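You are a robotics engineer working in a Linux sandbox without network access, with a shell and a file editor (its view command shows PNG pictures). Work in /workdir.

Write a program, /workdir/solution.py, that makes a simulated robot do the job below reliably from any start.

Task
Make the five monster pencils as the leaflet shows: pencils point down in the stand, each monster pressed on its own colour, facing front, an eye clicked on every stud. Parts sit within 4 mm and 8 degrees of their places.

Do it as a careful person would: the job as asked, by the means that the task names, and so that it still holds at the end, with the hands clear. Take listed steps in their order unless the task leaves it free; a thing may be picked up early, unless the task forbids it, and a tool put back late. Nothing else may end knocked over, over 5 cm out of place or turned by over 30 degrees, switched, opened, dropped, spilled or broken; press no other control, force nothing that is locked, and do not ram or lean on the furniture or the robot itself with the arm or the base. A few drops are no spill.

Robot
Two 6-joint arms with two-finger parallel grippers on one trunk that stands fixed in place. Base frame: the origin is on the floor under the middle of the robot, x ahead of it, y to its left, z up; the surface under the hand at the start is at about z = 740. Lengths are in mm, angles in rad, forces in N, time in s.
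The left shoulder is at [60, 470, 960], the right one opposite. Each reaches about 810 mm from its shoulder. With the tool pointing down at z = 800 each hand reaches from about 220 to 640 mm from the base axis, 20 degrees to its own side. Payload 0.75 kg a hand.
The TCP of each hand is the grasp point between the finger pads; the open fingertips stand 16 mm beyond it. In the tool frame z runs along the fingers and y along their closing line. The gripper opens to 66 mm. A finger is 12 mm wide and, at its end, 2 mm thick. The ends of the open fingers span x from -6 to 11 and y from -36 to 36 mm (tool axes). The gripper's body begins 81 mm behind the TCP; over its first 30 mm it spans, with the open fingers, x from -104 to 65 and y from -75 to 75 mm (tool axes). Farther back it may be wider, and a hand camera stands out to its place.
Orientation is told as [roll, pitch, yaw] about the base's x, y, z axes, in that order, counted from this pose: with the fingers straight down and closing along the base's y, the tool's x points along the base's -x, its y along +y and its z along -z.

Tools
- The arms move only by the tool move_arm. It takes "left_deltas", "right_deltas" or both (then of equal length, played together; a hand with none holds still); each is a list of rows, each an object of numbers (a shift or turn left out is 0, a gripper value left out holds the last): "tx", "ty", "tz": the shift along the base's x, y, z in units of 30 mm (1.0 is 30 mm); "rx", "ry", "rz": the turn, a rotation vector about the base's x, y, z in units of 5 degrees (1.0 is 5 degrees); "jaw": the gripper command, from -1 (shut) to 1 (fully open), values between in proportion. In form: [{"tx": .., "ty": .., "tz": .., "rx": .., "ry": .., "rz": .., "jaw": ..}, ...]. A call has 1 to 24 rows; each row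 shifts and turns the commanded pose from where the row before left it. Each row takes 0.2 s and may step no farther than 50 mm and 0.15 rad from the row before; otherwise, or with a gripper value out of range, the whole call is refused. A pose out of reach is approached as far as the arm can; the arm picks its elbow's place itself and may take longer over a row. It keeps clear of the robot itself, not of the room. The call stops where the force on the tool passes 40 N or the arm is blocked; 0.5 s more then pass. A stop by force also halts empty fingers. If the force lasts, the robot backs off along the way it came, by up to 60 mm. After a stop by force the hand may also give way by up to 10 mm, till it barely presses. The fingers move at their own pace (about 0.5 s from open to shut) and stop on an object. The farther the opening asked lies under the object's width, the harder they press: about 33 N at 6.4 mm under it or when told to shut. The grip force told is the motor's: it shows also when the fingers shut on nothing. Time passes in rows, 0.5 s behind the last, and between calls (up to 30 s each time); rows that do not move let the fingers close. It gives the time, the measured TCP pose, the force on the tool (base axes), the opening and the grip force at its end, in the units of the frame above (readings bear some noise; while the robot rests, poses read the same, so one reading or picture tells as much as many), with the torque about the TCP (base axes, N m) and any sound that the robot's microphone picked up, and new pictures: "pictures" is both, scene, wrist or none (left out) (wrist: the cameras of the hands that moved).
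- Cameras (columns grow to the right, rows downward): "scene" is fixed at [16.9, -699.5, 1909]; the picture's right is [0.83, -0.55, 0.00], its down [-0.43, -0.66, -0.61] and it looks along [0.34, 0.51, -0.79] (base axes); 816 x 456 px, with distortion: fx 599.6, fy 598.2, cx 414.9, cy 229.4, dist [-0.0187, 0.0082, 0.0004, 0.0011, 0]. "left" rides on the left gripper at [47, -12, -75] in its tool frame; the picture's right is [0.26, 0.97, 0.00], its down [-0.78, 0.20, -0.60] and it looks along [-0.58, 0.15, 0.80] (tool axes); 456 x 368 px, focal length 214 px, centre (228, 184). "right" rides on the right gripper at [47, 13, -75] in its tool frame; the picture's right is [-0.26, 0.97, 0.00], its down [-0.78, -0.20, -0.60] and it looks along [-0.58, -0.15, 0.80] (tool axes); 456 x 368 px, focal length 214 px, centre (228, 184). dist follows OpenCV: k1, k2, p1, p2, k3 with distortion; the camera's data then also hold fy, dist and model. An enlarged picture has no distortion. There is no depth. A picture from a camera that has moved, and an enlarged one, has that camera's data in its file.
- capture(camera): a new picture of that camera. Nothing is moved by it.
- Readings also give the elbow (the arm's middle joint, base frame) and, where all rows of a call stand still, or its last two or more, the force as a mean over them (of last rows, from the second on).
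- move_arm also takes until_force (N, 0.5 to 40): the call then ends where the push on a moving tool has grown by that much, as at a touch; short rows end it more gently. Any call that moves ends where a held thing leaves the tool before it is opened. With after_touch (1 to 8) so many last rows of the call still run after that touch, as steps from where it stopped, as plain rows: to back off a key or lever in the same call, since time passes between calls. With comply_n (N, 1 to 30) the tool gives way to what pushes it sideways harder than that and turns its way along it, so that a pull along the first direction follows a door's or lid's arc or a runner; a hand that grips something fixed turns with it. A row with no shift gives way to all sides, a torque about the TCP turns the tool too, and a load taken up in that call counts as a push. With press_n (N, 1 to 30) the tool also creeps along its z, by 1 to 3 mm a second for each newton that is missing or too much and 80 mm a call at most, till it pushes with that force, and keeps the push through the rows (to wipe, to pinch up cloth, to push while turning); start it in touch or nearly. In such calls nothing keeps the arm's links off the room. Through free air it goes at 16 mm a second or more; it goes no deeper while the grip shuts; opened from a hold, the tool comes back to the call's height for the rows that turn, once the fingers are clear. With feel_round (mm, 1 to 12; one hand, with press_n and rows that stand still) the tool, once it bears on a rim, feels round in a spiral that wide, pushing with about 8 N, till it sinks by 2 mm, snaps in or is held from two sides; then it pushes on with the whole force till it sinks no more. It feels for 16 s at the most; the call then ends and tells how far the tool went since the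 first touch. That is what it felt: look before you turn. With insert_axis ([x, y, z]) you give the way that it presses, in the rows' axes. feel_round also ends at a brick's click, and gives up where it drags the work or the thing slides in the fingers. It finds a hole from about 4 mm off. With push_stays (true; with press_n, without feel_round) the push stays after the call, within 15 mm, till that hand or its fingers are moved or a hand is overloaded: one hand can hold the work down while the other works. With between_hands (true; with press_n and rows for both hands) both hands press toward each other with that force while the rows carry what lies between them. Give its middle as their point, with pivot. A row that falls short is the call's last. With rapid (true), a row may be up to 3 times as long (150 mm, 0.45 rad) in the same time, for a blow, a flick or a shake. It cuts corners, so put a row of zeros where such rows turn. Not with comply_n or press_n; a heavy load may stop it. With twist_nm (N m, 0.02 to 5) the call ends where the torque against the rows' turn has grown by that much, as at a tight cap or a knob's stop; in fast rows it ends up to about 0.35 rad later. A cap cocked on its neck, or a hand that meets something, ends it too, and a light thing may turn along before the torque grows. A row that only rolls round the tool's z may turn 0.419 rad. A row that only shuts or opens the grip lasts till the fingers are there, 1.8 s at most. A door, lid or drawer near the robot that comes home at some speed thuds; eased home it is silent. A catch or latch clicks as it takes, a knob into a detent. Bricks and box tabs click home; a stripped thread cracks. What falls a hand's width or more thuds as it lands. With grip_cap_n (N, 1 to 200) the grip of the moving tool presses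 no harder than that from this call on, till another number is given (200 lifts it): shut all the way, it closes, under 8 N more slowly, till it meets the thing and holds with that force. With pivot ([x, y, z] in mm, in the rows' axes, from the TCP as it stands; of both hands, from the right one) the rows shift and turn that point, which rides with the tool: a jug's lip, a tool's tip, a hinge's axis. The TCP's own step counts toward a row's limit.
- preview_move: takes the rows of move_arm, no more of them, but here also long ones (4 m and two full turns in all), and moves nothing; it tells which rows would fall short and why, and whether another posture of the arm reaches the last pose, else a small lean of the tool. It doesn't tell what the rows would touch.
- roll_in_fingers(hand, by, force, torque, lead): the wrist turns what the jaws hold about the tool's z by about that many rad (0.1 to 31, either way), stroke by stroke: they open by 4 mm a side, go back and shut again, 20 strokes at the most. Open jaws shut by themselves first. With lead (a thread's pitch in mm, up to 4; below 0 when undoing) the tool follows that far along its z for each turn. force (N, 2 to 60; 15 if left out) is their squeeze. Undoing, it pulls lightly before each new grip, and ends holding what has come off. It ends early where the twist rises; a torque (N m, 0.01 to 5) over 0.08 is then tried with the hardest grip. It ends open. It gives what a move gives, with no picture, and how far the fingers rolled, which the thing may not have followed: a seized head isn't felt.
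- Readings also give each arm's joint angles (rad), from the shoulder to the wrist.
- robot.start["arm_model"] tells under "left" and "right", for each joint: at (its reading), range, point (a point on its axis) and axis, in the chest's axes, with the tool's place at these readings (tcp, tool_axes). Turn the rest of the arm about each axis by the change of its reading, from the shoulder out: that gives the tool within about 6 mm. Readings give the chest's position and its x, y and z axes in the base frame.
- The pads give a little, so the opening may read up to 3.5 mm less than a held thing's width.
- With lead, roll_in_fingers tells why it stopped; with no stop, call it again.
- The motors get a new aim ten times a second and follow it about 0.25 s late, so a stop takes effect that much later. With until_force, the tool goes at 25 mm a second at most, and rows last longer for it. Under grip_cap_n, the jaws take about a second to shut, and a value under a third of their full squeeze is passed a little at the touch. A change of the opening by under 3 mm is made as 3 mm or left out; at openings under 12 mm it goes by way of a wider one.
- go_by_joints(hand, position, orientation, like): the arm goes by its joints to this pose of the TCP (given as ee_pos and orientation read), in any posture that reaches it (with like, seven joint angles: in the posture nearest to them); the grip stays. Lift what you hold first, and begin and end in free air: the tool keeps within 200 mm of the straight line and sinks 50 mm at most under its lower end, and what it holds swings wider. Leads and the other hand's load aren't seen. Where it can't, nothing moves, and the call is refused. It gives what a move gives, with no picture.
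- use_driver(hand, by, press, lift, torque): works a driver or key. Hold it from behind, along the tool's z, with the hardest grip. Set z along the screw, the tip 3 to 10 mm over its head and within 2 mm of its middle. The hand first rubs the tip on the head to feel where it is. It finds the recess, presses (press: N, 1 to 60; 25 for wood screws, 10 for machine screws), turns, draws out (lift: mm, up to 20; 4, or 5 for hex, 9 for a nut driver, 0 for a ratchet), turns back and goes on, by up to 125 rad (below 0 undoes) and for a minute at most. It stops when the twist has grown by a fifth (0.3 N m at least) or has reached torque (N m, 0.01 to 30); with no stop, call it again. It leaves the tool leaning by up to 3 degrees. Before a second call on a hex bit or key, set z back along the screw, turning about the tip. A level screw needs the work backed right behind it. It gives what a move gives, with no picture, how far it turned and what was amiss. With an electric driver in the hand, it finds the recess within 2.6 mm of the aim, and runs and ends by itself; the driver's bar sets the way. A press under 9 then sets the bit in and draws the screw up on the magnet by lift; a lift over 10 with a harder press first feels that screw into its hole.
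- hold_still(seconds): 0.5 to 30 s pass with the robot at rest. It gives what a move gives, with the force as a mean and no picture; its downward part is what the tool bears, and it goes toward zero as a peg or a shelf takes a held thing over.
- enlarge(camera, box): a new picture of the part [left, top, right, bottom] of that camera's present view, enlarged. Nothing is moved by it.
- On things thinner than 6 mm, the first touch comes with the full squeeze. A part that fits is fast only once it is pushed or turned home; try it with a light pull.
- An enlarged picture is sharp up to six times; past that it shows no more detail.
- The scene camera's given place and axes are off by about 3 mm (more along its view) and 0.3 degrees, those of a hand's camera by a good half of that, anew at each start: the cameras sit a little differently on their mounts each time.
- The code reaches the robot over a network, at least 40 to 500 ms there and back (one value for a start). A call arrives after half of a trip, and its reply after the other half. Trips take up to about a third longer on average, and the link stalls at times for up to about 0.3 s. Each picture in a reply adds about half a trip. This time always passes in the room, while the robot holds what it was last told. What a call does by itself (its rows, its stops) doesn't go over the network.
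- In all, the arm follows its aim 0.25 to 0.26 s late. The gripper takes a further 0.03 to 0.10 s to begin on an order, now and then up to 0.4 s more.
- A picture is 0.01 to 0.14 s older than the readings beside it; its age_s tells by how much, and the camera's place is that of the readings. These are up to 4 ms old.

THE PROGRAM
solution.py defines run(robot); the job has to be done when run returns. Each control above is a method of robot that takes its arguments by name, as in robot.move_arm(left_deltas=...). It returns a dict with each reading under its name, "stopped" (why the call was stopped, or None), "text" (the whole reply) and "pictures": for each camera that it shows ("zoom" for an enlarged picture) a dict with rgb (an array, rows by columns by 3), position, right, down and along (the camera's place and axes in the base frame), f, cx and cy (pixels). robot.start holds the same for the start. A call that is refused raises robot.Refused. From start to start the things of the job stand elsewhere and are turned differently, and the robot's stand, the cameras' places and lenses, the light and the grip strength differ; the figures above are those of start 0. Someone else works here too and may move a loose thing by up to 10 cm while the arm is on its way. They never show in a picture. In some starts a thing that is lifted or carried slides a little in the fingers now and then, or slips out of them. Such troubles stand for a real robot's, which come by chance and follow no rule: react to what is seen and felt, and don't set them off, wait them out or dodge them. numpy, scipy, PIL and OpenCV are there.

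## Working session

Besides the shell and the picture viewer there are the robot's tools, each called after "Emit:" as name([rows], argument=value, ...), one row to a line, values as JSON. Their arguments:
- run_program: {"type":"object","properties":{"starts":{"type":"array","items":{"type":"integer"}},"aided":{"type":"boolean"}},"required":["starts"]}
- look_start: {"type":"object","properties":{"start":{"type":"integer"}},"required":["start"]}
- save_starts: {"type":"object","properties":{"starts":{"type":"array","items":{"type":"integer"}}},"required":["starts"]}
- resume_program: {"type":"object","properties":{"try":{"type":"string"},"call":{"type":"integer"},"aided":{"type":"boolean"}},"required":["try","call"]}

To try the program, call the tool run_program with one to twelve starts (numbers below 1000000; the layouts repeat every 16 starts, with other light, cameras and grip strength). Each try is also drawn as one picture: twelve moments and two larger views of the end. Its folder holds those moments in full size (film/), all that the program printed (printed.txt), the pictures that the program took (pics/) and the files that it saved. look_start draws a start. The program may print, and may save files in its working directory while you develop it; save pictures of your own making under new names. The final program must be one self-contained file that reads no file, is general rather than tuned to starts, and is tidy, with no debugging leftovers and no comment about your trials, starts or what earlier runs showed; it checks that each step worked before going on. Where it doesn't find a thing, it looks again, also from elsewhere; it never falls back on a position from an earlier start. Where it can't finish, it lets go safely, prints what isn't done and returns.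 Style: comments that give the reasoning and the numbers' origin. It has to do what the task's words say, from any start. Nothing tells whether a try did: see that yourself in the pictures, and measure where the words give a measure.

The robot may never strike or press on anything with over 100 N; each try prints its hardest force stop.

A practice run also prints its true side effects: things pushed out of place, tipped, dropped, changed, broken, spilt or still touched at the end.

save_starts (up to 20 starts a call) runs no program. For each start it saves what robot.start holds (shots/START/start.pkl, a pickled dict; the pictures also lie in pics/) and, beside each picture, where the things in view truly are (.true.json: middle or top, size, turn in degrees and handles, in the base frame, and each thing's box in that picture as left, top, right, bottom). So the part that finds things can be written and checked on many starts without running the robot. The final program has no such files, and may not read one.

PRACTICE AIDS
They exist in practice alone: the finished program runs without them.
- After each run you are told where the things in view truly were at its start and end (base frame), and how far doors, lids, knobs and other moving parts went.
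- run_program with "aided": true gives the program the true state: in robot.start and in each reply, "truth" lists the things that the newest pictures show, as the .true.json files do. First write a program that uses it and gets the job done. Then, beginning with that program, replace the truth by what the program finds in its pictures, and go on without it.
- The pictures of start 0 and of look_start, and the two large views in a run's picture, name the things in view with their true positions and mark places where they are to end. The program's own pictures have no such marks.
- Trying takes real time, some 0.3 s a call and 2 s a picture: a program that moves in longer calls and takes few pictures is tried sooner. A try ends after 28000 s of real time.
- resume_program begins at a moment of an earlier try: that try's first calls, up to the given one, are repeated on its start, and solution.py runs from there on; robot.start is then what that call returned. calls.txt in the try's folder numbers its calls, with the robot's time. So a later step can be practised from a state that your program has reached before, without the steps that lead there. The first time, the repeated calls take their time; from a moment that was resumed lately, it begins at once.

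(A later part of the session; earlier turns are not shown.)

```bash
cd /workdir; for s in 230 239; do echo == $s; grep -E "askew|square|stray|TROUBLE|== press_eye| left |CLICK" runs/044_start$s/o.txt | sed -n '/== press_eye/,$p' | cut -c1-230; done
```

```text
== 230
== press_eye green monster time 2757.8 failures 0
  face left [471.7 250.7 949.5] 0.5
  travel left [466.4 267.3 992. ] 0 room 28.49
  face left [474.3 244.2 927.5] 0.34
  travel left [419.9 258.  933.6] 1 room 28.8
  face left [379.2 -22.  756.2] 0.91
  travel left [351.9 -21.3 831.4] 2 room 17.25
  face left [325.2 -40.  756.2] 0.56
  travel left [298.5 -34.6 831.4] 0 room 30.36
  grip white eye left az -30.0 tilt 20.0 slant 0.0 xz -0.34 cost 0.14
  travel left [378.8 -20.  804.7] 1 room 15.97
  travel left [321.4 -38.6 802.7] 1 room 22.85
   settle left 1 [-0.1  0.4 -0.5] [ 0.3  0.2 -0. ]
   settle left 3 [-0.6  0.2  0.4] [0.1 0.5 0.4]
   stray [-0.3  0.4 -0.2] 0.78 left [-0.  -0.  -0.7]
  travel left [ 502.1  297.6 1001.8] 2 room 47.46
  travel left [ 477.7  242.5 1003.3] 0 room 34.26
TROUBLE the eye has slid in the fingers 1322
  travel left [305.6 159.5 816.1] 2 room 31.2
  face left [472.3 248.4 949.5] 0.36
  travel left [458.1 230.7 989.5] 1 room 25.98
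  face left [475.2 244.3 927.5] 0.38
  travel left [420.8 258.1 933.6] 2 room 28.61
== press_eye green monster time 2901.6 failures 1
  face left [472.5 248.9 949.5] 0.63
  travel left [459.6 260.6 992. ] 1 room 27.05
  face left [474.8 243.8 927.5] 0.56
  travel left [423.6 266.8 933.6] 1 room 30.27
  face left [305.  161.  756.2] 0.92
  travel left [291.6 164.5 834.9] 1 room 28.34
  grip white eye left az 0.0 tilt 12.0 slant -3.08 xz -0.2 cost 0.23
  travel left [274.3 107.2 802.5] 0 room 22.43
  travel left [316.6 156.  800.9] 0 room 23.6
   settle left 0 [-0.1 -0.4 -4. ] [ 0.4 -0.2 -0.3]
   settle left 1 [0.3 0.1 0.9] [-0.2  0.4  0. ]
   stray [ 0.5  1.7 -0.1] 0.71 left [ 0.6  1.4 -1. ]
   settle left 3 [0.1 0.4 0.1] [ 0. -0. -0.]
   stray [-0.2  0.1 -0.1] 0.69 left [-0.3 -0.3 -0.2]
  travel left [ 490.2  186.5 1004.9] 2 room 35.99
  travel left [ 471.1  244.2 1017.4] 0 room 42.99
   CLICK [ 0.2 -1.2  0.3]
   left [ 0.  -0.4 -0.1] 1.21 ('T', array([-4.2,  1.4, -1.8]), 0, 4) ([480.0, 243.0, 929.0], 0.0, 4) ([480.0, 241.0, 961.0], 0.0, 4)
== press_eye purple monster time 2996.4 failures 0
  face left [472.4 187.4 949.5] 0.33
  travel left [452.5 198.4 989.5] 1 room 26.53
  face left [475.  191.8 927.5] 0.26
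  travel left [420.6 205.6 933.6] 1 room 22.17
  grip white eye left az -40.0 tilt 20.0 slant 0.0 xz -0.34 cost 0.34
  travel left [361.  -76.3 804.7] 2 room 27.29
  travel left [372.1 -17.  802.7] 0 room 15.83
   settle left 1 [ 0.6 -0.8  0.3] [-0.  -0.1 -0.2]
   settle left 3 [0.2 0.6 0.3] [ 0.2 -0.1  0.4]
   stray [0.1 0.2 0. ] 0.83 left [ 0.   0.8 -0.2]
  travel left [ 512.1  226.5 1001.1] 2 room 12.56
  travel left [ 478.   176.9 1003.4] 0 room 32.6
   askew 0.32 monster -0.2 scores 0.9 0.88 0.41 az 9.5 ([480.0, 190.0, 929.0], 0.0, 3) ('T', array([-3. ,  1. , -1.7]), -3, 4)
   CLICK [ 0.4  0.6 -0.3]
   left [-1.7 -0.6 -0.9] 0.92 ('T', array([-1.3,  0.6, -1.2]), -3, 3) ([479.0, 191.0, 929.0], 1.0, 3) ([479.0, 182.0, 961.0], 3.0, 3)
== press_eye purple monster time 3127.7 failures 0
  face left [472.9 190.2 949.5] 0.39
  travel left [ 494.1  190.5 1009.2] 0 room 24.09
  face left [474.9 193.4 927.5] 0.33
  travel left [420.5 207.2 933.6] 1 room 25.29
  travel left [ 308.1  406.6 1049.2] 0 room 31.01
  grip white eye left az -130.0 tilt 28.0 slant 0.0 xz -0.47 cost 2.26
  travel left [385.2 -96.  808. ] 2 room 14.8
  travel left [325.1 -85.6 802.3] 0 room 18.85
   settle left 2 [-0.3 -1.4  2. ] [-0.1  0.6 -0. ]
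   settle left 2 [-0.1  0.3 -0.6] [0.4 0.5 0.2]
   stray [0. 0. 0.] 0.45 left [ 0.6 -0.1  0.4]
  travel left [ 431.6  245.1 1003.3] 2 room 23.83
  travel left [ 477.2  206.  1003.6] 0 room 20.41
   askew 1.31 monster -0.33 scores 0.9 0.87 0.41 az 9.25 ([480.0, 192.0, 928.0], 0.0, 3) ('T', array([-4.2,  1.1, -1.3]), -2, 3)
   CLICK [-0.3  0.5 -0.3]
   left [ 0.5 -0.2 -0.1] 0.51 ('T', array([-6.1,  1.4, -0.3]), -2, 3) ([477.0, 194.0, 929.0], -2.0, 3) ([477.0, 206.0, 960.0], 2.0, 3)
== press_eye orange monster time 3290.0 failures 0
  face left [471.8 122.  949.5] 0.41
  travel left [482.6 121.2 994.2] 1 room 26.11
  face left [475.3 126.6 927.5] 0.5
  travel left [420.9 140.4 933.6] 1 room 22.35
  travel left [ 308.1  406.6 1049.2] 0 room 26.73
  grip white eye left az -30.0 tilt 36.0 slant 0.0 xz -0.59 cost 1.24
  travel left [ 321.  -138.4  805. ] 1 room 19.77
  travel left [ 373.5 -109.1  801.5] 1 room 26.44
   settle left 2 [-0.4  0.5 -0.2] [-0.2  0.  -0. ]
   settle left 3 [-0.4  0.5  0.1] [ 0.7  0.5 -0.1]
   stray [ 0.   0.3 -0. ] 0.85 left [ 0.5  0.2 -0.5]
  travel left [ 435.5   66.9 1000.3] 2 room 33.88
  travel left [ 470.   116.  1000.7] 0 room 32.22
TROUBLE the eye has slid in the fingers 1561
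  travel left [308.8 283.9 816.3] 2 room 40.0
  face left [472.5 123.6 949.5] 0.43
  travel left [480.3 116.1 994.2] 2 room 25.82
  face left [475.5 126.3 927.5] 0.56
  travel left [421.1 140.2 933.6] 1 room 22.17
  grip orange monster left az -72.0 tilt 34.0 slant 0.0 xz -0.56 cost 2.47
  travel left [416.4 112.9 990.9] 1 room 26.11
  travel left [471.8 140.4 980.9] 1 room 25.93
   settle left 1 [-0.4 -0.1 -0. ] [0.2 0.3 0. ]
   settle left 1 [ 0.4 -0.1  0.3] [-0.  -0.2 -0.1]
   settle left 0 [-0.1 -0.9 -0. ] [ 0.2 -0.3  0. ]
  face left [472.4 123.6 949.5] 0.52
  travel left [475.7 124.6 995.4] 1 room 23.61
  face left [475.5 127.7 927.5] 0.47
  travel left [420.8 141.6 926. ] 1 room 19.24
== press_eye orange monster time 3518.1 failures 1
  face left [472.7 123.7 949.5] 0.49
  travel left [450.9 138.5 987.2] 1 room 32.32
  face left [475.6 126.6 927.5] 0.76
  travel left [421.2 140.4 933.6] 1 room 22.04
  face left [305.  281.  756.2] 0.86
  travel left [292.4 286.7 834.9] 2 room 27.86
  grip white eye left az -40.0 tilt 20.0 slant 0.0 xz -0.34 cost 0.84
  travel left [346.  244.  804.7] 0 room 29.57
  travel left [308.6 291.3 802.7] 0 room 23.88
   settle left 0 [ 1.1 -1.  -3. ] [-0.1 -0.1  0.3]
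   settle left 1 [-0.4 -0.4 -0.2] [-0.2  0.3 -0.1]
   stray [0.4 1.8 0. ] 0.81 left [-0.1  1.8  0.5]
   settle left 2 [0. 0. 1.] [ 0.   0.7 -0.2]
   stray [-0.2  0.2 -0.1] 0.81 left [-0.5  0.2 -1. ]
  travel left [ 512.1  161.5 1000.6] 2 room 37.55
  travel left [ 482.9  107.8 1003.9] 0 room 36.44
   askew 3.85 monster -3.51 scores 0.85 0.94 0.74 az -0.4 ([480.0, 124.0, 929.0], -3.0, 3) ('T', array([-2.8,  1.2, -1.2]), -4, 5)
    square [-0.2 -0.1 -0.3] lag 13.65
   askew 3.83 monster -3.55 scores 0.85 0.93 0.75 az -0.43 ([481.0, 125.0, 929.0], -3.0, 3) ('T', array([-2.3,  1.1, -1.3]), -4, 4)
    square [-0.1  0.8 -0.2] lag 13.98
    square [ 0.1  0.8 -0.1] lag 13.98
    square [ 0.2  0.7 -0.1] lag 13.96
   askew 4.57 monster -3.77 scores 0.82 0.93 0.74 az -0.51 ([481.0, 125.0, 928.0], -3.0, 3) ('T', array([-2.4,  0.8, -1.1]), -3, 4)
    square [ 0.8 -1.1  0. ] lag 13.94
    square [ 0.4 -0.7 -0.8] lag 14.01
    square [ 0.2 -0.7 -0.8] lag 14.99
   CLICK [-0.8  0.2 -1. ]
   left [-3.8  0.3 -2.8] 1.03 ('T', array([ 2.1, -1.2, -1.8]), -6, 4) ([477.0, 128.0, 929.0], 1.0, 4) ([477.0, 119.0, 961.0], 7.0, 4)
== press_eye orange monster time 3665.0 failures 0
  face left [472.6 125.3 949.5] 0.48
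  travel left [ 491.8  148.5 1005.3] 0 room 23.72
  face left [473.  130.6 927.5] 0.23
  travel left [417.  134.8 933.6] 1 room 19.65
  travel left [ 308.1  406.6 1049.2] 0 room 26.33
   stray [ 0. -0.  0.] 0.38 left [-1.  -0.9  0.1]
  grip white eye left az -50.0 tilt 12.0 slant 11.51 xz -0.05 cost 0.93
  travel left [279.1  63.2 813. ] 0 room 16.21
  travel left [316.8  42.7 804. ] 0 room 19.76
   settle left 0 [ 0.2  0.7 -3.6] [ 0.1 -0.2 -0.1]
   settle left 1 [-0.6  0.3 -0.4] [ 0.  -0.2 -0.2]
   stray [1.1 0.7 0.6] 0.64 left [0.8 1.2 1.1]
   settle left 1 [-0.3 -0.1  0.1] [-0.   0.   0.1]
   stray [0.1 0.1 0. ] 0.63 left [ 0.1  0.4 -0. ]
  travel left [418.7 171.2 991.8] 1 room 34.67
  travel left [ 462.5  131.7 1004.3] 0 room 16.93
   askew 0.98 monster -2.05 scores 0.85 0.93 0.45 az 10.31 ([478.0, 130.0, 928.0], -4.0, 4) ('T', array([-3.5, -0.4, -1.6]), -1, 5)
   CLICK [ 1.8 -0.2 -0.3]
   left [-6.7 -1.8  1.3] 0.67 ('T', array([ 2.5,  2.5, -3.1]), -1, 4) ([474.0, 130.0, 929.0], -5.0, 4) ([473.0, 143.0, 960.0], 0.0, 4)
== press_eye blue monster time 3898.9 failures 0
  face left [466.1  57.3 949.5] 0.4
  travel left [469.1  58.9 995.4] 1 room 26.21
  face left [458.2  61.3 927.5] 0.46
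  travel left [403.5  75.1 926. ] 1 room 23.17
  face left [378.2 -61.  756.2] 0.81
  travel left [348.5 -50.2 829.6] 2 room 20.45
  grip white eye left az 0.0 tilt 36.0 slant 0.0 xz -0.59 cost 0.81
  travel left [308.7 -53.5 805. ] 1 room 22.62
  travel left [368.9 -54.6 801.5] 0 room 14.9
   settle left 0 [-1.1 -1.1 -3.1] [ 0.1 -0.1  0. ]
   settle left 6 [ 0.8  1.1 -1.2] [-0.4  0.4 -0. ]
   stray [0.4 1.1 0. ] 0.81 left [2.  1.7 0.3]
   settle left 2 [ 0.   0.1 -0.4] [-0.9  0.7 -0.5]
   stray [-0.2  0.  -0.1] 0.81 left [0.1 0.  0.2]
  travel left [446.8 119.1 997.6] 2 room 14.79
  travel left [ 453.2   59.2 1000.9] 0 room 15.52
   CLICK [ 0.7 -0.6  0.6]
   left [ 1.4 -1.   2. ] 0.84 ('T', array([-6.1,  1.4, -1.7]), 0, 3) ([468.0, 58.0, 929.0], 1.0, 3) ([465.0, 60.0, 961.0], 1.0, 3)
== press_eye red monster time 4009.7 failures 0
  face left [472.4 -12.9 949.5] 0.56
  travel left [447.7   0.8 985.8] 1 room 26.55
  face left [476.4 -22.8 927.5] 0.3
  travel left [420.1 -24.3 923.1] 1 room 23.81
  travel left [ 308.1  406.6 1049.2] 1 room 26.25
  grip white eye left az -50.0 tilt 36.0 slant 0.0 xz -0.59 cost 1.95
  travel left [ 375.9 -114.   801.5] 1 room 28.99
  travel left [ 319.7 -134.9  801.5] 1 room 17.85
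   settle left 2 [-0.6  0.8 -0.9] [ 0.2  0.3 -0.3]
   settle left 1 [ 0.   0.5 -0.9] [1.  0.6 0.4]
   stray [0.4 0.8 0.2] 0.83 left [1.4 1.1 0.6]
   settle left 2 [ 0.3 -0.  -0.5] [ 1.  -0.2 -0.1]
   stray [-0.2  0.  -0.1] 0.82 left [0.  0.3 0.4]
  travel left [ 424.8  -39.7 1000.7] 0 room 42.42
  travel left [ 474.4   -5.8 1000.1] 0 room 30.34
   askew 2.4 monster -7.11 scores 0.92 0.93 0.31 az -11.04 ([479.0, -24.0, 928.0], -7.0, 5) False
   CLICK [ 0.2 -2.1  0.7]
   left [ 0.4  3.6 -2.8] 1.06 False ([478.0, -19.0, 929.0], 0.0, 3) ([461.0, 59.0, 960.0], 0.0, 5)
== press_eye red monster time 4164.3 failures 0
  face left [473.4 -17.4 949.5] 0.57
  travel left [451.5   0.5 985.8] 1 room 10.91
  face left [475.6 -19.3 927.5] 0.26
  travel left [419.3 -20.8 930.9] 1 room 23.37
  travel left [ 308.1  406.6 1049.2] 1 room 36.41
   stray [0. 0. 0.] 0.38 left [ 0.  -0.  -0.6]
   stray [0.6 0.2 0.4] 0.78 left [0.3 0.9 1.4]
  face left [475.4 -18.2 917.6] 1.07
  travel left [423.3  17.3 910.9] 2 room 19.95
   askew 9.01 monster -6.62 scores 0.93 0.94 0.32 az -2.34 ([480.0, -18.0, 928.0], -7.0, 3) False
    square [ 0.3 -1.6  1.6] lag 5.33
    square [0.3 0.7 1.9] lag 4.92
    square [1.  1.3 1.7] lag 4.57
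   askew 8.36 monster -6.31 scores 0.92 0.93 0.31 az -2.19 ([482.0, -17.0, 928.0], -7.0, 4) False
    square [-1.4  0.4  1.9] lag 4.82
    square [-1.2  0.2  1.7] lag 4.84
    square [0.1 1.1 1.8] lag 4.56
   askew 7.06 monster -4.98 scores 0.92 0.93 0.3 az -2.07 ([483.0, -16.0, 928.0], -5.0, 4) False
    square [-0.4 -0.4  1.7] lag 4.76
    square [-0.1 -0.6  1.6] lag 4.82
    square [1.8 0.4 1.7] lag 4.61
  travel left [ 308.1  406.6 1049.2] 1 room 21.69
   CLICK [ 1.5 -1.2 -0. ]
   left [-0.1  1.5  1.4] 0.55 False ([484.0, -14.0, 929.0], 23.0, 4) ([461.0, 60.0, 960.0], 0.0, 5)
  face left [470.7 191.4 949.5] 0.57
  travel left [ 490.5  198.9 1009.2] 0 room 25.41
  face left [476.2 200.3 927.5] 0.24
  travel left [421.8 214.2 933.6] 1 room 25.63
  face left [472.9 247.5 949.5] 0.37
  travel left [455.1 261.7 989.5] 1 room 17.32
  face left [475.7 239.3 927.5] 0.26
  travel left [421.3 253.2 933.6] 1 room 18.86
  face left [465.2  57.7 949.5] 0.52
  travel left [443.3  72.5 987.2] 2 room 16.37
  face left [456.   61.1 927.5] 0.26
  travel left [401.3  74.9 926. ] 1 room 15.59
  face left [469.3 126.6 949.5] 0.43
  travel left [ 474.3  156.3 1005.3] 1 room 17.57
  face left [468.5 134.3 927.5] 0.2
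  travel left [414.1 148.1 933.6] 1 room 26.54
  grip orange monster left az -84.0 tilt 28.0 slant 0.0 xz -0.47 cost 1.98
  travel left [408.1 128.3 991.3] 1 room 18.46
  travel left [468.2 143.8 982.9] 2 room 23.23
   settle left 0 [ 0.2  1.2 -3.8] [ 0.2  0.2 -0.1]
   settle left 6 [ 0.2 -0.2  1.4] [ 0.1 -1.1  0.4]
   settle left 0 [0.7 0.  0.2] [-0.1 -0.1  0. ]
  face left [468.3 126.9 949.5] 0.49
  travel left [ 469.1  108.  1010. ] 0 room 23.72
  face left [462.2 130.3 927.5] 0.41
  travel left [407.8 144.2 933.6] 1 room 29.21
  face left [477.3 -13.5 949.5] 0.55
  travel left [455.4   4.3 985.8] 1 room 16.03
  face left [484.6 -15.7 927.5] 0.29
  travel left [432.2 -36.5 930.9] 1 room 17.87
  travel left [ 308.1  406.6 1049.2] 1 room 35.88
== 239
== press_eye green monster time 3074.9 failures 0
  face left [432.5 252.1 950.5] 0.45
  travel left [423.4 269.2 996.6] 0 room 33.21
  face left [433.8 242.9 928.5] 0.33
  travel left [375.  255.8 937.2] 1 room 34.07
  face left [339.2 -20.  757.2] 0.9
  travel left [310.6 -17.3 836.4] 1 room 17.41
  grip white eye left az -30.0 tilt 20.0 slant 0.0 xz -0.34 cost 0.29
  travel left [338.5  40.9 820.8] 1 room 14.38
  travel left [332.2 -18.8 803.7] 1 room 14.44
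   settle left 0 [ 0.9 -0.8 -2.7] [ 0.3 -0.1 -0. ]
   settle left 6 [ 0.4 -0.8  1.5] [-0.7 -0.4 -0. ]
   stray [-0.2 -0.1 -0.1] 0.8 left [-1.2 -0.9 -1.3]
  travel left [ 461.9  296.3 1000.3] 2 room 16.55
  travel left [ 437.   241.4 1001.6] 0 room 34.18
   CLICK [ 0.2 -2.3  0.4]
   left [-0.2  2.  -0.6] 1.39 ('T', array([ 7.4,  1.5, -1.4]), -1, 5) ([429.0, 241.0, 929.0], -1.0, 5) ([429.0, 238.0, 960.0], 1.0, 5)
== press_eye purple monster time 3187.5 failures 0
  face left [433.  188.3 950.5] 0.4
  travel left [ 449.3  193.8 1012.3] 0 room 24.16
  face left [437.8 186.1 928.5] 0.26
  travel left [379.  199.  937.2] 2 room 26.49
  face left [284.2 -37.  757.2] 0.77
  travel left [264.  -16.6 836.4] 1 room 17.34
  grip white eye left az -50.0 tilt 12.0 slant -5.96 xz -0.18 cost 0.44
  travel left [340.1 -12.1 807.5] 1 room 14.91
  travel left [286.6 -40.9 804.9] 0 room 12.96
   settle left 0 [ 0.1 -0.2 -2.5] [-0.2  0.  -0.1]
   settle left 6 [-0.1  1.9 -2.3] [-0.2  0.1  0.2]
   stray [-0.6 -0.9 -0.1] 0.8 left [1.4 0.3 1.7]
   settle left 6 [ 0.  -0.2  0.3] [-1.2  0.1  0.3]
   stray [-0.5  0.3 -0.3] 0.82 left [-0.8  0.2 -0.5]
  travel left [461.  230.  996.6] 2 room 19.85
  travel left [ 449.2  170.4 1004.1] 0 room 23.87
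   askew 2.14 monster -3.67 scores 0.93 0.94 0.49 az 10.1 ([432.0, 182.0, 928.0], -1.0, 3) ('T', array([ 6.4,  2.5, -0.1]), 0, 2)
   CLICK [-0.4  0.2  0.2]
   left [ 0.2 -0.7  0.2] 1.17 ('T', array([ 5.2,  3.2, -0.3]), 1, 4) ([434.0, 181.0, 929.0], -2.0, 4) ([435.0, 170.0, 960.0], -3.0, 4)
== press_eye purple monster time 3322.1 failures 0
  face left [435.4 186.5 950.5] 0.31
  travel left [ 450.4  194.8 1012.3] 0 room 25.4
  face left [441.  183.8 928.5] 0.24
  travel left [382.2 196.7 937.2] 1 room 25.79
  face left [338.2 -66.  757.2] 0.89
  travel left [309.6 -63.3 836.4] 1 room 17.29
  grip white eye left az -40.0 tilt 20.0 slant 5.07 xz -0.33 cost 1.08
  travel left [302.4 -99.9 809.3] 1 room 14.76
  travel left [333.5 -65.5 804.9] 0 room 20.8
   settle left 1 [-0.4 -0.8 -0.1] [0.1 0.3 0.1]
   settle left 1 [ 0.4  0.3 -0.5] [ 0.2 -0.2 -0.1]
   stray [-1.  -0.5 -0.4] 0.81 left [-0.7 -0.1  0. ]
  travel left [ 488.4  230.2 1008.7] 2 room 24.98
  travel left [ 442.4  191.4 1005.6] 0 room 19.77
   askew 4.63 monster -5.76 scores 0.92 0.93 0.51 az 9.7 ([435.0, 183.0, 928.0], -4.0, 5) ('T', array([ 6.5,  2.5, -0.3]), 2, 4)
    square [ 0.9 -0.2  1.3] lag 8.78
    square [ 1.2 -0.4  1. ] lag 8.8
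    square [0.3 0.1 0.4] lag 9.08
   askew 5.39 monster -6.39 scores 0.92 0.93 0.5 az 9.41 ([435.0, 183.0, 928.0], -4.0, 4) ('T', array([ 5.8,  2.6, -0.2]), 2, 4)
   CLICK [0.4 0.2 0.4]
   left [-0.5  1.2 -0.8] 1.1 ('T', array([ 6.7,  2. , -1.3]), 2, 4) ([434.0, 185.0, 929.0], -4.0, 4) ([436.0, 195.0, 961.0], -3.0, 4)
== press_eye orange monster time 3458.8 failures 0
  face left [432.6 124.1 950.5] 0.45
  travel left [ 449.5  120.8 1012.3] 0 room 29.38
  face left [440.7 128.7 928.5] 0.36
  travel left [381.9 141.6 937.2] 2 room 25.14
  travel left [ 308.1  406.6 1049.2] 0 room 29.69
  grip white eye left az -40.0 tilt 36.0 slant 0.0 xz -0.59 cost 0.88
  travel left [ 299.3 -134.2  816.6] 2 room 13.96
  travel left [ 333.3 -105.5  802.5] 0 room 22.61
   settle left 1 [-0.5  0.  -0.7] [ 0.   0.1 -0.2]
   settle left 2 [ 0.4 -0.2  0.5] [0.6 0.7 0.1]
   stray [-0.8 -0.5 -0.4] 0.81 left [-1.3 -0.1 -0.6]
  travel left [394.5  75.5 999.3] 1 room 33.29
  travel left [436.1 118.8 999.9] 0 room 32.22
   askew -1.09 monster -2.69 scores 0.95 0.89 0.71 az -0.3 ([435.0, 124.0, 928.0], -2.0, 5) ('T', array([ 6.7,  2.8, -0.4]), -2, 5)
   CLICK [ 0.3 -0.6  0.3]
   left [-1.7 -1.3 -0.6] 1.37 ('T', array([ 9.4,  3.1, -1.4]), 0, 5) ([434.0, 124.0, 929.0], -3.0, 5) ([435.0, 115.0, 961.0], -4.0, 5)
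== press_eye orange monster time 3624.4 failures 0
  face left [436.7 125.6 950.5] 0.52
  travel left [ 453.9  125.3 1012.3] 1 room 26.06
  face left [441.7 128.8 928.5] 0.33
  travel left [382.9 141.7 937.2] 1 room 22.98
  travel left [ 308.1  406.6 1049.2] 0 room 29.46
  grip white eye left az 40.0 tilt 20.0 slant -5.07 xz -0.33 cost 2.63
  travel left [355.9 -83.8 814.7] 4 room 15.99
  travel left [294.6 -86.5 804.9] 0 room 18.51
   settle left 1 [-1.   1.5 -2.1] [ 0.7  0.3 -0.2]
   settle left 6 [-1.2 -0.1  0.1] [-0.2  0.4 -0.2]
   stray [-1.3 -0.2 -0.6] 0.8 left [-1.4 -1.4 -0.5]
   settle left 6 [-1.4  1.  -1.1] [ 0.1  0.2 -0.4]
   stray [ 0.1  0.2 -0. ] 0.8 left [ 1.3 -1.1  0.8]
   settle left 1 [-0.2  0.1 -0.9] [-0.2  0.1 -0. ]
   stray [ 0. -0.  0.] 0.76 left [ 0.4 -0.2  0.8]
  travel left [395.  176.  999.7] 1 room 32.44
  travel left [ 444.4  142.1 1006.9] 0 room 22.39
   askew 1.36 monster -5.72 scores 0.9 0.86 0.76 az 0.01 ([436.0, 124.0, 928.0], -4.0, 5) ('T', array([ 7. ,  2.6, -0.5]), -1, 5)
   CLICK [ 1.2  0.4 -0.3]
   left [0.3 0.5 0.4] 0.17 False ([413.0, 116.0, 929.0], -3.0, 4) ([435.0, 172.0, 960.0], -4.0, 4)
  face left [435.8 124.7 950.5] 0.26
  travel left [417.4 118.6 996.6] 1 room 11.22
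  face left [416.2 116.  928.5] 0.35
  travel left [357.3 129.  937.2] 1 room 23.74
== press_eye blue monster time 3825.5 failures 0
  face left [434.2  58.  950.5] 0.43
  travel left [410.1  70.8 992.4] 1 room 22.76
  face left [441.5  60.5 928.5] 0.27
  travel left [381.1  58.  934.9] 1 room 16.76
  travel left [ 308.1  406.6 1049.2] 1 room 21.06
   stray [ 0.2 -0.5  0.1] 0.86 left [-0.2  0.6 -1.1]
   CLICK [ 1.4  1.7 -0.5]
   left [-0.8 -3.4 -3.3] 0.56 ('T', array([12.7, 10.7, -2.6]), 2, 4) ([432.0, 55.0, 929.0], -1.0, 4) ([433.0, 55.0, 961.0], -2.0, 4)
== press_eye red monster time 3962.3 failures 0
   stray [ 0. -0.  0.] 0.37 left [-0.2 -0.6  0.1]
   stray [ 0.3 -0.4  0.1] 0.83 left [ 0.2 -0.5  0.2]
  face left [440.8  -2.4 916.7] 0.91
  travel left [392.6   9.9 912.2] 2 room 17.27
   askew -2.59 monster 1.53 scores 0.88 0.86 0.33 az -1.24 ([433.0, -8.0, 928.0], 1.0, 5) False
  travel left [ 308.1  406.6 1049.2] 3 room 23.72
   CLICK [-0.1  0.5  0.8]
   left [-1.9  0.1 -1.3] 0.76 False ([433.0, -8.0, 929.0], -1.0, 4) ([435.0, 59.0, 960.0], -2.0, 5)
== press_eye red monster time 4172.7 failures 0
   stray [-0. -0. -0.] 0.37 left [0.4 0.5 0.5]
  grip white eye left az -50.0 tilt 36.0 slant 0.0 xz -0.59 cost 1.5
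  travel left [279.1 -12.8 806. ] 2 room 14.07
  travel left [316.5 -27.  806. ] 0 room 15.11
   settle left 0 [-0.1 -0.2 -4.9] [ 0.4  0.3 -0.2]
   settle left 1 [-0.2 -0.  -0.2] [ 0.1  0.4 -0.2]
   stray [-0.3  0.2 -0.1] 0.81 left [-0.2  0.   0. ]
  travel left [ 389.3  -27.1 1000.3] 1 room 15.89
  travel left [ 436.1   10.5 1001. ] 1 room 20.41
   askew 2.08 monster -4.14 scores 0.57 0.93 0.35 az -9.96 ([436.0, -8.0, 928.0], -2.0, 6) False
   CLICK [-0.1  0.7  1.3]
   left [-3.4 -3.  -0. ] 1.15 False ([433.0, -8.0, 929.0], 0.0, 5) ([435.0, 59.0, 960.0], -2.0, 5)
  face left [433.1 248.2 950.5] 0.36
  travel left [430.3 267.4 996.6] 2 room 14.84
  face left [434.2 240.9 928.5] 0.37
  travel left [375.4 253.8 937.2] 1 room 33.8
  face left [437.5  59.6 950.5] 0.51
  travel left [413.3  72.4 992.4] 1 room 19.57
  face left [443.8  61.1 928.5] 0.33
  travel left [384.7  48.  934.9] 1 room 20.44
  face left [423.2 120.6 950.5] 0.35
  travel left [399.5 125.1 994.3] 1 room 16.02
  face left [416.2 114.5 928.5] 0.25
  travel left [357.3 127.4 937.2] 1 room 30.64
  face left [436.  187.9 950.5] 0.34
  travel left [415.2 200.2 994.3] 1 room 16.01
  face left [442.6 182.2 928.5] 0.29
  travel left [383.2 195.1 928.9] 1 room 16.51
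  face left [436.1  -7.  950.5] 0.56
  travel left [412.4   9.2 991.4] 1 room 19.87
  face left [444.9  -6.  928.5] 0.25
  travel left [384.4  -8.6 934.9] 1 room 29.55
  travel left [ 308.1  406.6 1049.2] 1 room 35.73
```

View /workdir/runs/044_start230/film.png

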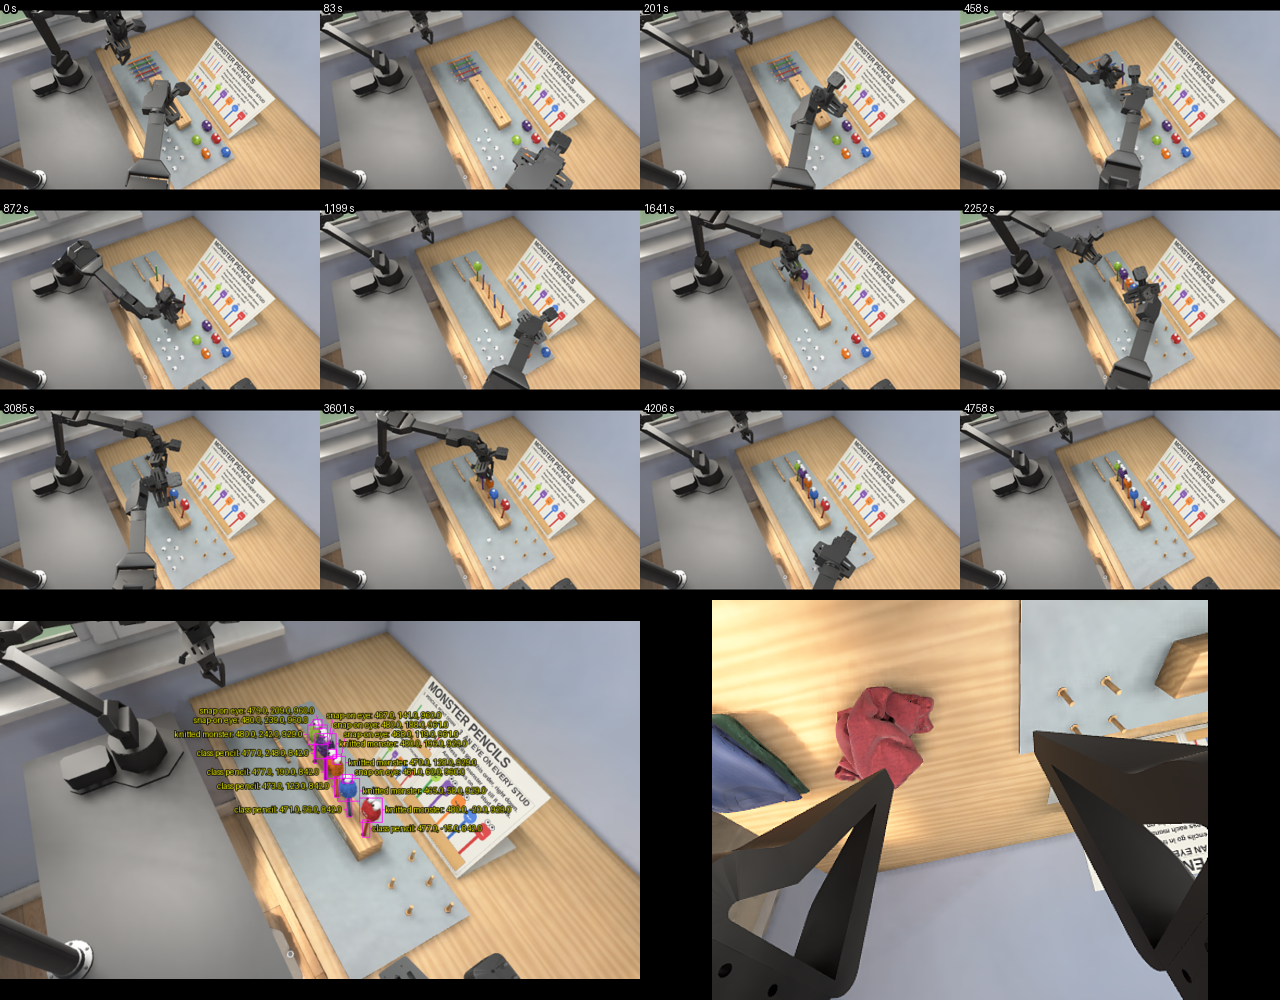

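```bash
cd /workdir && awk '/== press_eye red monster time 4164/,/== check_finished/' runs/044_start230/o.txt | grep -vE "travel|settle|face " | tail -60 | cut -c1-200; grep -E "has eye|== check_fin|   monster " runs/044_start230/o.txt | tail -32 | cut -c1-220
```

```text
    draw [-0.1  0.9  0. ] 5.44 [-0.1 -0.  -0.1] [ 1.9  3.4 -4.1]
    draw [0.1 2.8 0. ] 10.67 [0.6 0.  0.3] [ 3.7  6.9 -4.6]
    draw [0.3 2.3 0. ] 14.59 [ 0.8 -0.1  0.3] [ 7.  12.2 -4.9]
   eye [305.5 -43.7 756.2] 88.93 scores 1.21 0.57 9.46 ([461.0, 59.0, 960.0], 0.0, 5)
  choose 1.48 1.48 None
  grip white eye right az 50.0 tilt 36.0 slant 0.0 xz -0.59 cost 1.48
   look [-6 60  0] 24.51 0.56 [23.] -1.85
   look [0 0 0] 42.6 0.59 [36.2] 0.0
   twice [305.5 -42.9 759.2] d [0.  0.8 3. ] miss 0.14 scores 0.84 0.67
   stray [0.6 0.2 0.4] 0.78 left [0.3 0.9 1.4]
   imprint [-1.6 -1.9] 0.56 0.05
   readings say [-0.   0.  -0.2] picture [-1.2 -2.  -0.9]
   gripped white eye 17.3 [0.3 0.9 1.4] [-0.9 -1.1  0.5] False
   lifted [-1.  -0.1 46.2] False
   look [ 0 60  0] 39.37 0.58 [38.3] -2.0
   look [0 0 0] 26.96 0.68 [20.4] 0.0
   twice [475.7 -29.7 949.6] d [ 0.  -0.4 -0.5] miss 0.08 scores 0.47 0.62
   hover 1 [0. 0. 0.] False ('T', array([-3.6,  0.8, -1.4]), 1, 3)
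   imprint [0.  0.2] 0.5 0.5
    down [-1.4 -0.6 21.3] [ 1.9 -1.5  0.1] lag -1.9 [-5.6 -4.6 -1.8]
    down [-0.7 -1.5 21.5] [ 2.  -1.4  0.1] lag 0.95 [-4.9 -4.  -0.3]
    down [ 0.2 -0.8 18.1] [ 1.9 -1.2  0.1] lag 0.84 [-8.3 -8.3 -0.6]
    down [ 0.2  0.5 15.1] [ 1.9 -0.9  0.1] lag 1.18 [-8.7 -8.6 -2. ]
    down [-0.4  0.1 12.8] [ 1.5 -0.8  0.5] lag 1.45 [-8.5 -7.4 -1.7]
    down [-0.3  0.2 10.4] [ 1.3 -0.7  0.6] lag 1.33 [-6.8 -5.8  0.4]
    down [-0.5  0.8  8.6] [ 1.4 -0.4  0.7] lag 1.48 [-7.1 -5.7 -0.3]
    down [ 0.7 -0.9  6.9] [ 0.9 -0.5  0.4] lag 0.76 [-9.7 -8.5 -2.1]
    down [ 0.3 -0.4  6.8] [ 1.  -0.3  0.3] lag 1.87 [-7.1 -7.4 -0.4]
    down [0.8 0.4 6.4] [ 1.1 -0.5  0.3] lag 2.66 [-1.2 -1.3  2.2]
    down [0.1 1.2 3.3] [ 1.1 -0.2  0.7] lag 2.2 [-2.3 -1.9  1.7]
    down [-0.6  0.6  2.2] [ 0.8 -0.   0.7] lag 3.43 [-2.3 -3.6  3.6]
    down [ 0.2 -1.   1.7] [0.9 0.5 0.6] lag 4.5 [-7.  -6.4  2.6]
    down [-0.7  0.2  1.9] [1.1 0.5 1. ] lag 5.66 [-7.6 -6.8  3.5]
   at False ('T', array([-1.6,  0.8, -1.4]), 2, 3)
   askew 9.01 monster -6.62 scores 0.93 0.94 0.32 az -2.34 ([480.0, -18.0, 928.0], -7.0, 3) False
    square [ 0.3 -1.6  1.6] lag 5.33
    square [0.3 0.7 1.9] lag 4.92
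    square [1.  1.3 1.7] lag 4.57
   askew 8.36 monster -6.31 scores 0.92 0.93 0.31 az -2.19 ([482.0, -17.0, 928.0], -7.0, 4) False
    square [-1.4  0.4  1.9] lag 4.82
    square [-1.2  0.2  1.7] lag 4.84
    square [0.1 1.1 1.8] lag 4.56
   askew 7.06 monster -4.98 scores 0.92 0.93 0.3 az -2.07 ([483.0, -16.0, 928.0], -5.0, 4) False
    square [-0.4 -0.4  1.7] lag 4.76
    square [-0.1 -0.6  1.6] lag 4.82
    square [1.8 0.4 1.7] lag 4.61
    press [ 3.1 -1.2  0.9] [ 2.  -1.2  0. ] lag 6.62 [-1.3 -2.1  9. ]
    >> 2055 heard: snap
    press [ 1.5 -1.2 -0. ] [ 1.7 -1.   0.1] lag 8.75 [ 0.8 -2.  10.7]
   CLICK [ 1.5 -1.2 -0. ]
   relaxed [485.  -29.  962.6] 2.14 [-7.2 -5.6 -2.8] 17.3 False
   opened [-0.   0.7  1. ] 23.3 False
    draw [ 0.5 -1.7  0. ] -0.63 [-0.4  0.1 -0.4] [ 1.5  0.9 -3. ]
    draw [-0.4 -0.8  0. ] 0.1 [-0.1  0.5 -0.5] [ 6.2  4.6 -2.2]
    draw [1.  0.9 0. ] 6.54 [ 0.1 -0.3 -0.1] [9.5 7.4 0. ]
    draw [0.2 0.2 0. ] 9.19 [ 0.1 -0.  -0.6] [10.8  8.9 -1.2]
    draw [-0.4 -0.2  0. ] 12.48 [ 0.2 -0.2 -0.5] [10.   8.6 -1.4]
   left [-0.1  1.5  1.4] 0.55 False ([484.0, -14.0, 929.0], 23.0, 4) ([461.0, 60.0, 960.0], 0.0, 5)
CHECKPOINT 2064 2064
== check_finished purple monster time 4416.5 failures 0
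   monster [475.9 126.2 926.6] 0.71 pair 3.34 scores 0.73 0.34 0.75 miss 0.2 lean [0.1 1.9] ([480.0, 125.0, 929.0], 1.0, 3)
   monster [473.1 129.4 927.7] -0.94 pair 6.71 scores 0.84 0.53 0.72 miss 0.07 lean [-0.3  2.8] ([477.0, 128.0, 929.0], 1.0, 4)
   monster [458.1  59.9 926.2] 0.84 pair 1.06 scores 0.95 0.43 0.4 miss 0.18 lean [0.1 1.4] ([464.0, 58.0, 929.0], 0.0, 5)
   monster [477.1 -21.4 926. ] -5.66 pair -4.56 scores 0.56 0.34 0.34 miss 0.13 lean [-0.2 -3.8] ([480.0, -23.0, 929.0], -6.0, 5)
   monster [475.4 -17.8 928.1] 1.34 pair -3.66 scores 0.5 0.61 0.34 miss 0.13 lean [-0.1 -2.3] ([478.0, -19.0, 929.0], 0.0, 3)
== check_finished purple monster time 4416.5 failures 0
   monster [475.9 197.  927.9] 0.21 pair 1.97 scores 0.65 0.79 0.42 miss 0.51 lean [0.3 4.2] ([480.0, 196.0, 929.0], 0.0, 5)
   has eye 0.92 0.64 -0.21 8.55 ([480.0, 187.0, 961.0], 3.0, 5)
   has eye 1.02 0.64 1.13 8.54 ([480.0, 209.0, 960.0], 4.0, 5)
== check_finished green monster time 4443.4 failures 0
   monster [475.5 242.6 928.2] 0.58 pair 0.51 scores 1.0 0.86 0.56 miss 0.38 lean [-0.2 -4.5] ([480.0, 241.0, 929.0], 1.0, 5)
   has eye 1.19 0.7 2.18 8.89 ([480.0, 239.0, 960.0], 0.0, 5)
== check_finished blue monster time 4461.9 failures 0
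   monster [455.7  60.3 928.3] 0.82 pair 0.84 scores 0.52 0.95 0.41 miss 0.09 lean [0.1 1.3] ([464.0, 58.0, 929.0], 0.0, 5)
   has eye 0.93 0.66 -1.47 10.05 ([461.0, 60.0, 960.0], 0.0, 5)
== check_finished orange monster time 4481.4 failures 0
   monster [468.1 131.1 927.9] -6.38 pair -2.94 scores 0.72 0.73 0.66 miss 0.62 lean [0.2 3.6] ([473.0, 130.0, 929.0], -5.0, 4)
   has eye 0.99 0.67 -1.84 9.84 ([471.0, 122.0, 961.0], 1.0, 4)
   has eye 0.79 0.65 -1.55 9.51 ([473.0, 143.0, 960.0], 0.0, 4)
   monster [462.1 128.8 928.7] -0.48 pair 1.98 scores 0.76 0.79 0.69 miss 0.26 lean [0.1 2.7] ([470.0, 128.0, 929.0], 1.0, 4)
   has eye 0.91 0.61 0.2 8.93 ([468.0, 118.0, 961.0], 7.0, 4)
   has eye 1.0 0.57 2.16 9.01 ([467.0, 140.0, 960.0], 6.0, 4)
== check_finished red monster time 4562.6 failures 0
   monster [482.  -12.2 929. ] 25.53 pair 23.34 scores 0.29 0.63 0.35 miss 1.34 lean [ 0.5 -1.4] ([485.0, -15.0, 929.0], 23.0, 4)
   has eye 0.79 0.61 23.45 9.12 ([461.0, 60.0, 960.0], 0.0, 5)
   has eye 0.25 0.67 17.43 8.77 ([461.0, 60.0, 960.0], 0.0, 5)
   monster [470.6 -18.7 930.6] -8.08 pair -10.12 scores 0.36 0.85 0.35 miss 0.11 lean [-0.6 -2.9] ([475.0, -20.0, 929.0], -9.0, 3)
   has eye 0.61 0.64 -7.01 9.24 ([461.0, 60.0, 960.0], 0.0, 5)
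   has eye 0.61 0.59 -16.17 9.37 ([461.0, 60.0, 960.0], 0.0, 5)
   monster [478.  -18.2 929.4] 4.74 pair 3.13 scores 0.42 0.8 0.31 miss 0.01 lean [ 0.  -2.7] ([480.0, -20.0, 929.0], 3.0, 4)
   has eye 0.53 0.66 2.54 9.2 ([461.0, 60.0, 960.0], 0.0, 5)
   has eye 0.54 0.61 -3.51 9.18 ([461.0, 60.0, 960.0], 0.0, 5)
```

```bash
cd /workdir && cat /tmp/ey.py; python3 /tmp/ey.py 044; grep -E "has eye|== check_fin|   monster " runs/044_start239/o.txt | tail -22 | cut -c1-220
```

```text
import re,sys,glob,numpy as np
c=lambda s: re.sub(r'\s+',' ',s.replace('array','').replace('[ ','[')).strip()
num=lambda s:[float(x) for x in re.findall(r'-?\d+\.?\d*',s)]
for f in sorted(sum((glob.glob('/workdir/runs/%s*/o.txt'%a) for a in sys.argv[1:]),[])):
    L=open(f).read().split('\n'); on=False
    for i,l in enumerate(L):
        try:
            if l.startswith('== '): on='press_eye' in l; name=l.split()[2]; hv=[]; im=[]
            if not on: continue
            if l.startswith('  grip '): g=num(l); arm=l.split()[3][0]; im=[]; hv=[]
            if l.startswith('   eye '): e=num(l); eerr=(e[3]-e[-2]+180)%360-180
            if l.startswith('   imprint'): im.append('%.1f,%.1f/%.2f'%tuple(num(l)[:3]))
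            if l.startswith('   gripped'): gr=num(l)[-2:]
            if l.startswith('   hover'): h=num(l); hv.append('%d/%d'%(h[7],h[8]) if len(h)>9 else '?')
            if l.startswith('   left '):
                n=num(l); print(f[-9:-6],name[:3],arm,'az%4d t%2d sl%4d'%(g[0],g[1],100*g[2] if abs(g[2])<1 else g[2]),'see%3d'%eerr,'grip',gr,'hov',' '.join(hv),'| m %d e %d  d=%d'%(n[-7],n[-2],n[-2]-n[-7]),' '.join(im[:3]))
        except Exception as x: print('??',x)
230 gre l az   0 t12 sl  -3 see  0 grip [1.0, 0.0] hov 1/1 | m 0 e 0  d=0 0.7,-0.9/0.56 0.0,0.0/0.41
230 pur l az -40 t20 sl   0 see  0 grip [-1.0, 1.0] hov -3/2 | m 1 e 3  d=2 -0.5,-0.5/0.50 0.0,0.2/0.43
230 pur l az-130 t28 sl   0 see  0 grip [-2.0, 0.0] hov -1/1 | m -2 e 2  d=4 -0.7,-0.5/0.53 0.0,0.0/0.40
230 ora l az -40 t20 sl   0 see  2 grip [-359.0, 1.0] hov -3/1 | m 1 e 7  d=6 0.5,-0.5/0.79 -0.5,0.0/0.17
230 ora l az -50 t12 sl  11 see  1 grip [-358.0, 0.0] hov 0/1 | m -5 e 0  d=5 0.2,-0.2/0.81 -0.2,0.2/0.58
230 blu l az   0 t36 sl   0 see  1 grip [-359.0, 1.0] hov 1/1 | m 1 e 1  d=0 0.3,-0.5/0.77 0.0,0.2/0.61
230 red l az -50 t36 sl   0 see-20 grip [0.9, -0.1] hov ? | m 0 e 0  d=0 0.3,-1.0/0.77 0.0,0.0/0.60
230 red r az  50 t36 sl   0 see 88 grip [-1.1, 0.5] hov ? | m 23 e 0  d=-23 -1.6,-1.9/0.56 0.0,0.2/0.50
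239 gre l az -30 t20 sl   0 see  0 grip [-1.0, 0.0] hov 0/1 | m -1 e 1  d=2 1.0,-1.2/0.55 0.0,0.0/0.54
239 pur l az -50 t12 sl  -5 see  0 grip [0.0, 0.0] hov 0/1 | m -2 e -3  d=-1 -0.2,-0.2/0.78 0.0,0.0/0.57
239 pur l az -40 t20 sl   5 see  0 grip [0.0, 0.0] hov 1/1 | m -4 e -3  d=1 0.3,0.0/0.83 0.2,0.0/0.59
239 ora l az -40 t36 sl   0 see  0 grip [-1.0, 0.0] hov -1/1 | m -3 e -4  d=-1 0.2,-0.5/0.63 0.0,0.0/0.48
239 ora l az  40 t20 sl  -5 see  0 grip [-360.0, 0.0] hov 0/1 | m -3 e -4  d=-1 0.0,0.0/0.77 0.0,0.2/0.51
239 blu r az  40 t44 sl   0 see  0 grip [1.0, 1.0] hov 1/2 | m -1 e -2  d=-1 -1.4,-1.2/0.76 0.0,0.0/0.82
239 red r az  40 t28 sl   0 see-57 grip [-0.8, -0.0] hov ? | m -1 e -2  d=-1 -0.2,-0.5/0.51 0.0,0.0/0.46
239 red l az -50 t36 sl   0 see-58 grip [0.5, -0.2] hov ? | m 0 e -2  d=-2 0.3,-0.5/0.58 0.0,0.0/0.51
   has eye 1.17 0.57 2.59 9.33 ([410.0, 126.0, 961.0], -1.0, 4)
   monster [441.8  59.8 927.8] -0.34 pair -0.18 scores 0.82 0.4 0.35 miss 0.1 lean [0.1 2.3] ([434.0, 58.0, 929.0], -1.0, 5)
   monster [439.7  -4.6 927.3] -0.44 pair 1.77 scores 0.6 0.49 0.39 miss 0.42 lean [-0.   1.6] ([434.0, -8.0, 929.0], 0.0, 5)
   monster [439.6  -4.8 926.8] -1.38 pair 1.56 scores 0.46 0.22 0.4 miss 0.42 lean [-0.   1.6] ([433.0, -8.0, 929.0], -1.0, 4)
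== check_finished green monster time 4392.5 failures 0
   monster [434.3 242.9 928.7] -0.62 pair 0.17 scores 0.82 0.93 0.65 miss 0.17 lean [-0.1 -4.3] ([429.0, 241.0, 929.0], 0.0, 5)
   has eye 1.0 0.73 -0.72 9.17 ([429.0, 238.0, 960.0], 1.0, 5)
== check_finished blue monster time 4411.0 failures 0
   monster [444.1  60.1 928.2] -2.49 pair -0.34 scores 1.12 0.93 0.37 miss 0.13 lean [-0.2  1.3] ([434.0, 58.0, 929.0], -1.0, 5)
   has eye 1.37 0.75 -3.6 8.56 ([435.0, 59.0, 960.0], -2.0, 5)
== check_finished orange monster time 4430.6 failures 0
   monster [416.3 116.9 928.4] -1.62 pair -2.88 scores 0.92 0.97 0.73 miss 0.62 lean [-0.1 -2.2] ([413.0, 114.0, 929.0], -3.0, 5)
   has eye 1.32 0.68 -4.67 9.84 ([409.0, 102.0, 960.0], -4.0, 5)
   has eye 1.22 0.67 1.14 9.79 ([410.0, 124.0, 961.0], -1.0, 5)
== check_finished purple monster time 4451.7 failures 0
   monster [442.2 183.6 929.6] -1.7 pair -3.24 scores 0.92 1.02 0.41 miss 0.31 lean [-0.  -1.3] ([434.0, 181.0, 929.0], -2.0, 5)
   has eye 1.0 0.66 -1.94 8.03 ([435.0, 170.0, 960.0], -4.0, 5)
   has eye 1.34 0.73 -1.03 8.33 ([436.0, 191.0, 961.0], -1.0, 5)
== check_finished red monster time 4472.1 failures 0
   monster [445.1  -6.4 927.6] 0.65 pair 0.62 scores 0.92 0.83 0.38 miss 0.5 lean [0.  2.3] ([433.0, -8.0, 929.0], 0.0, 5)
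   has eye 1.08 0.75 -3.11 8.87 ([435.0, 59.0, 960.0], -2.0, 5)
   has eye 1.26 0.77 -3.69 8.79 ([435.0, 59.0, 960.0], -2.0, 5)
```

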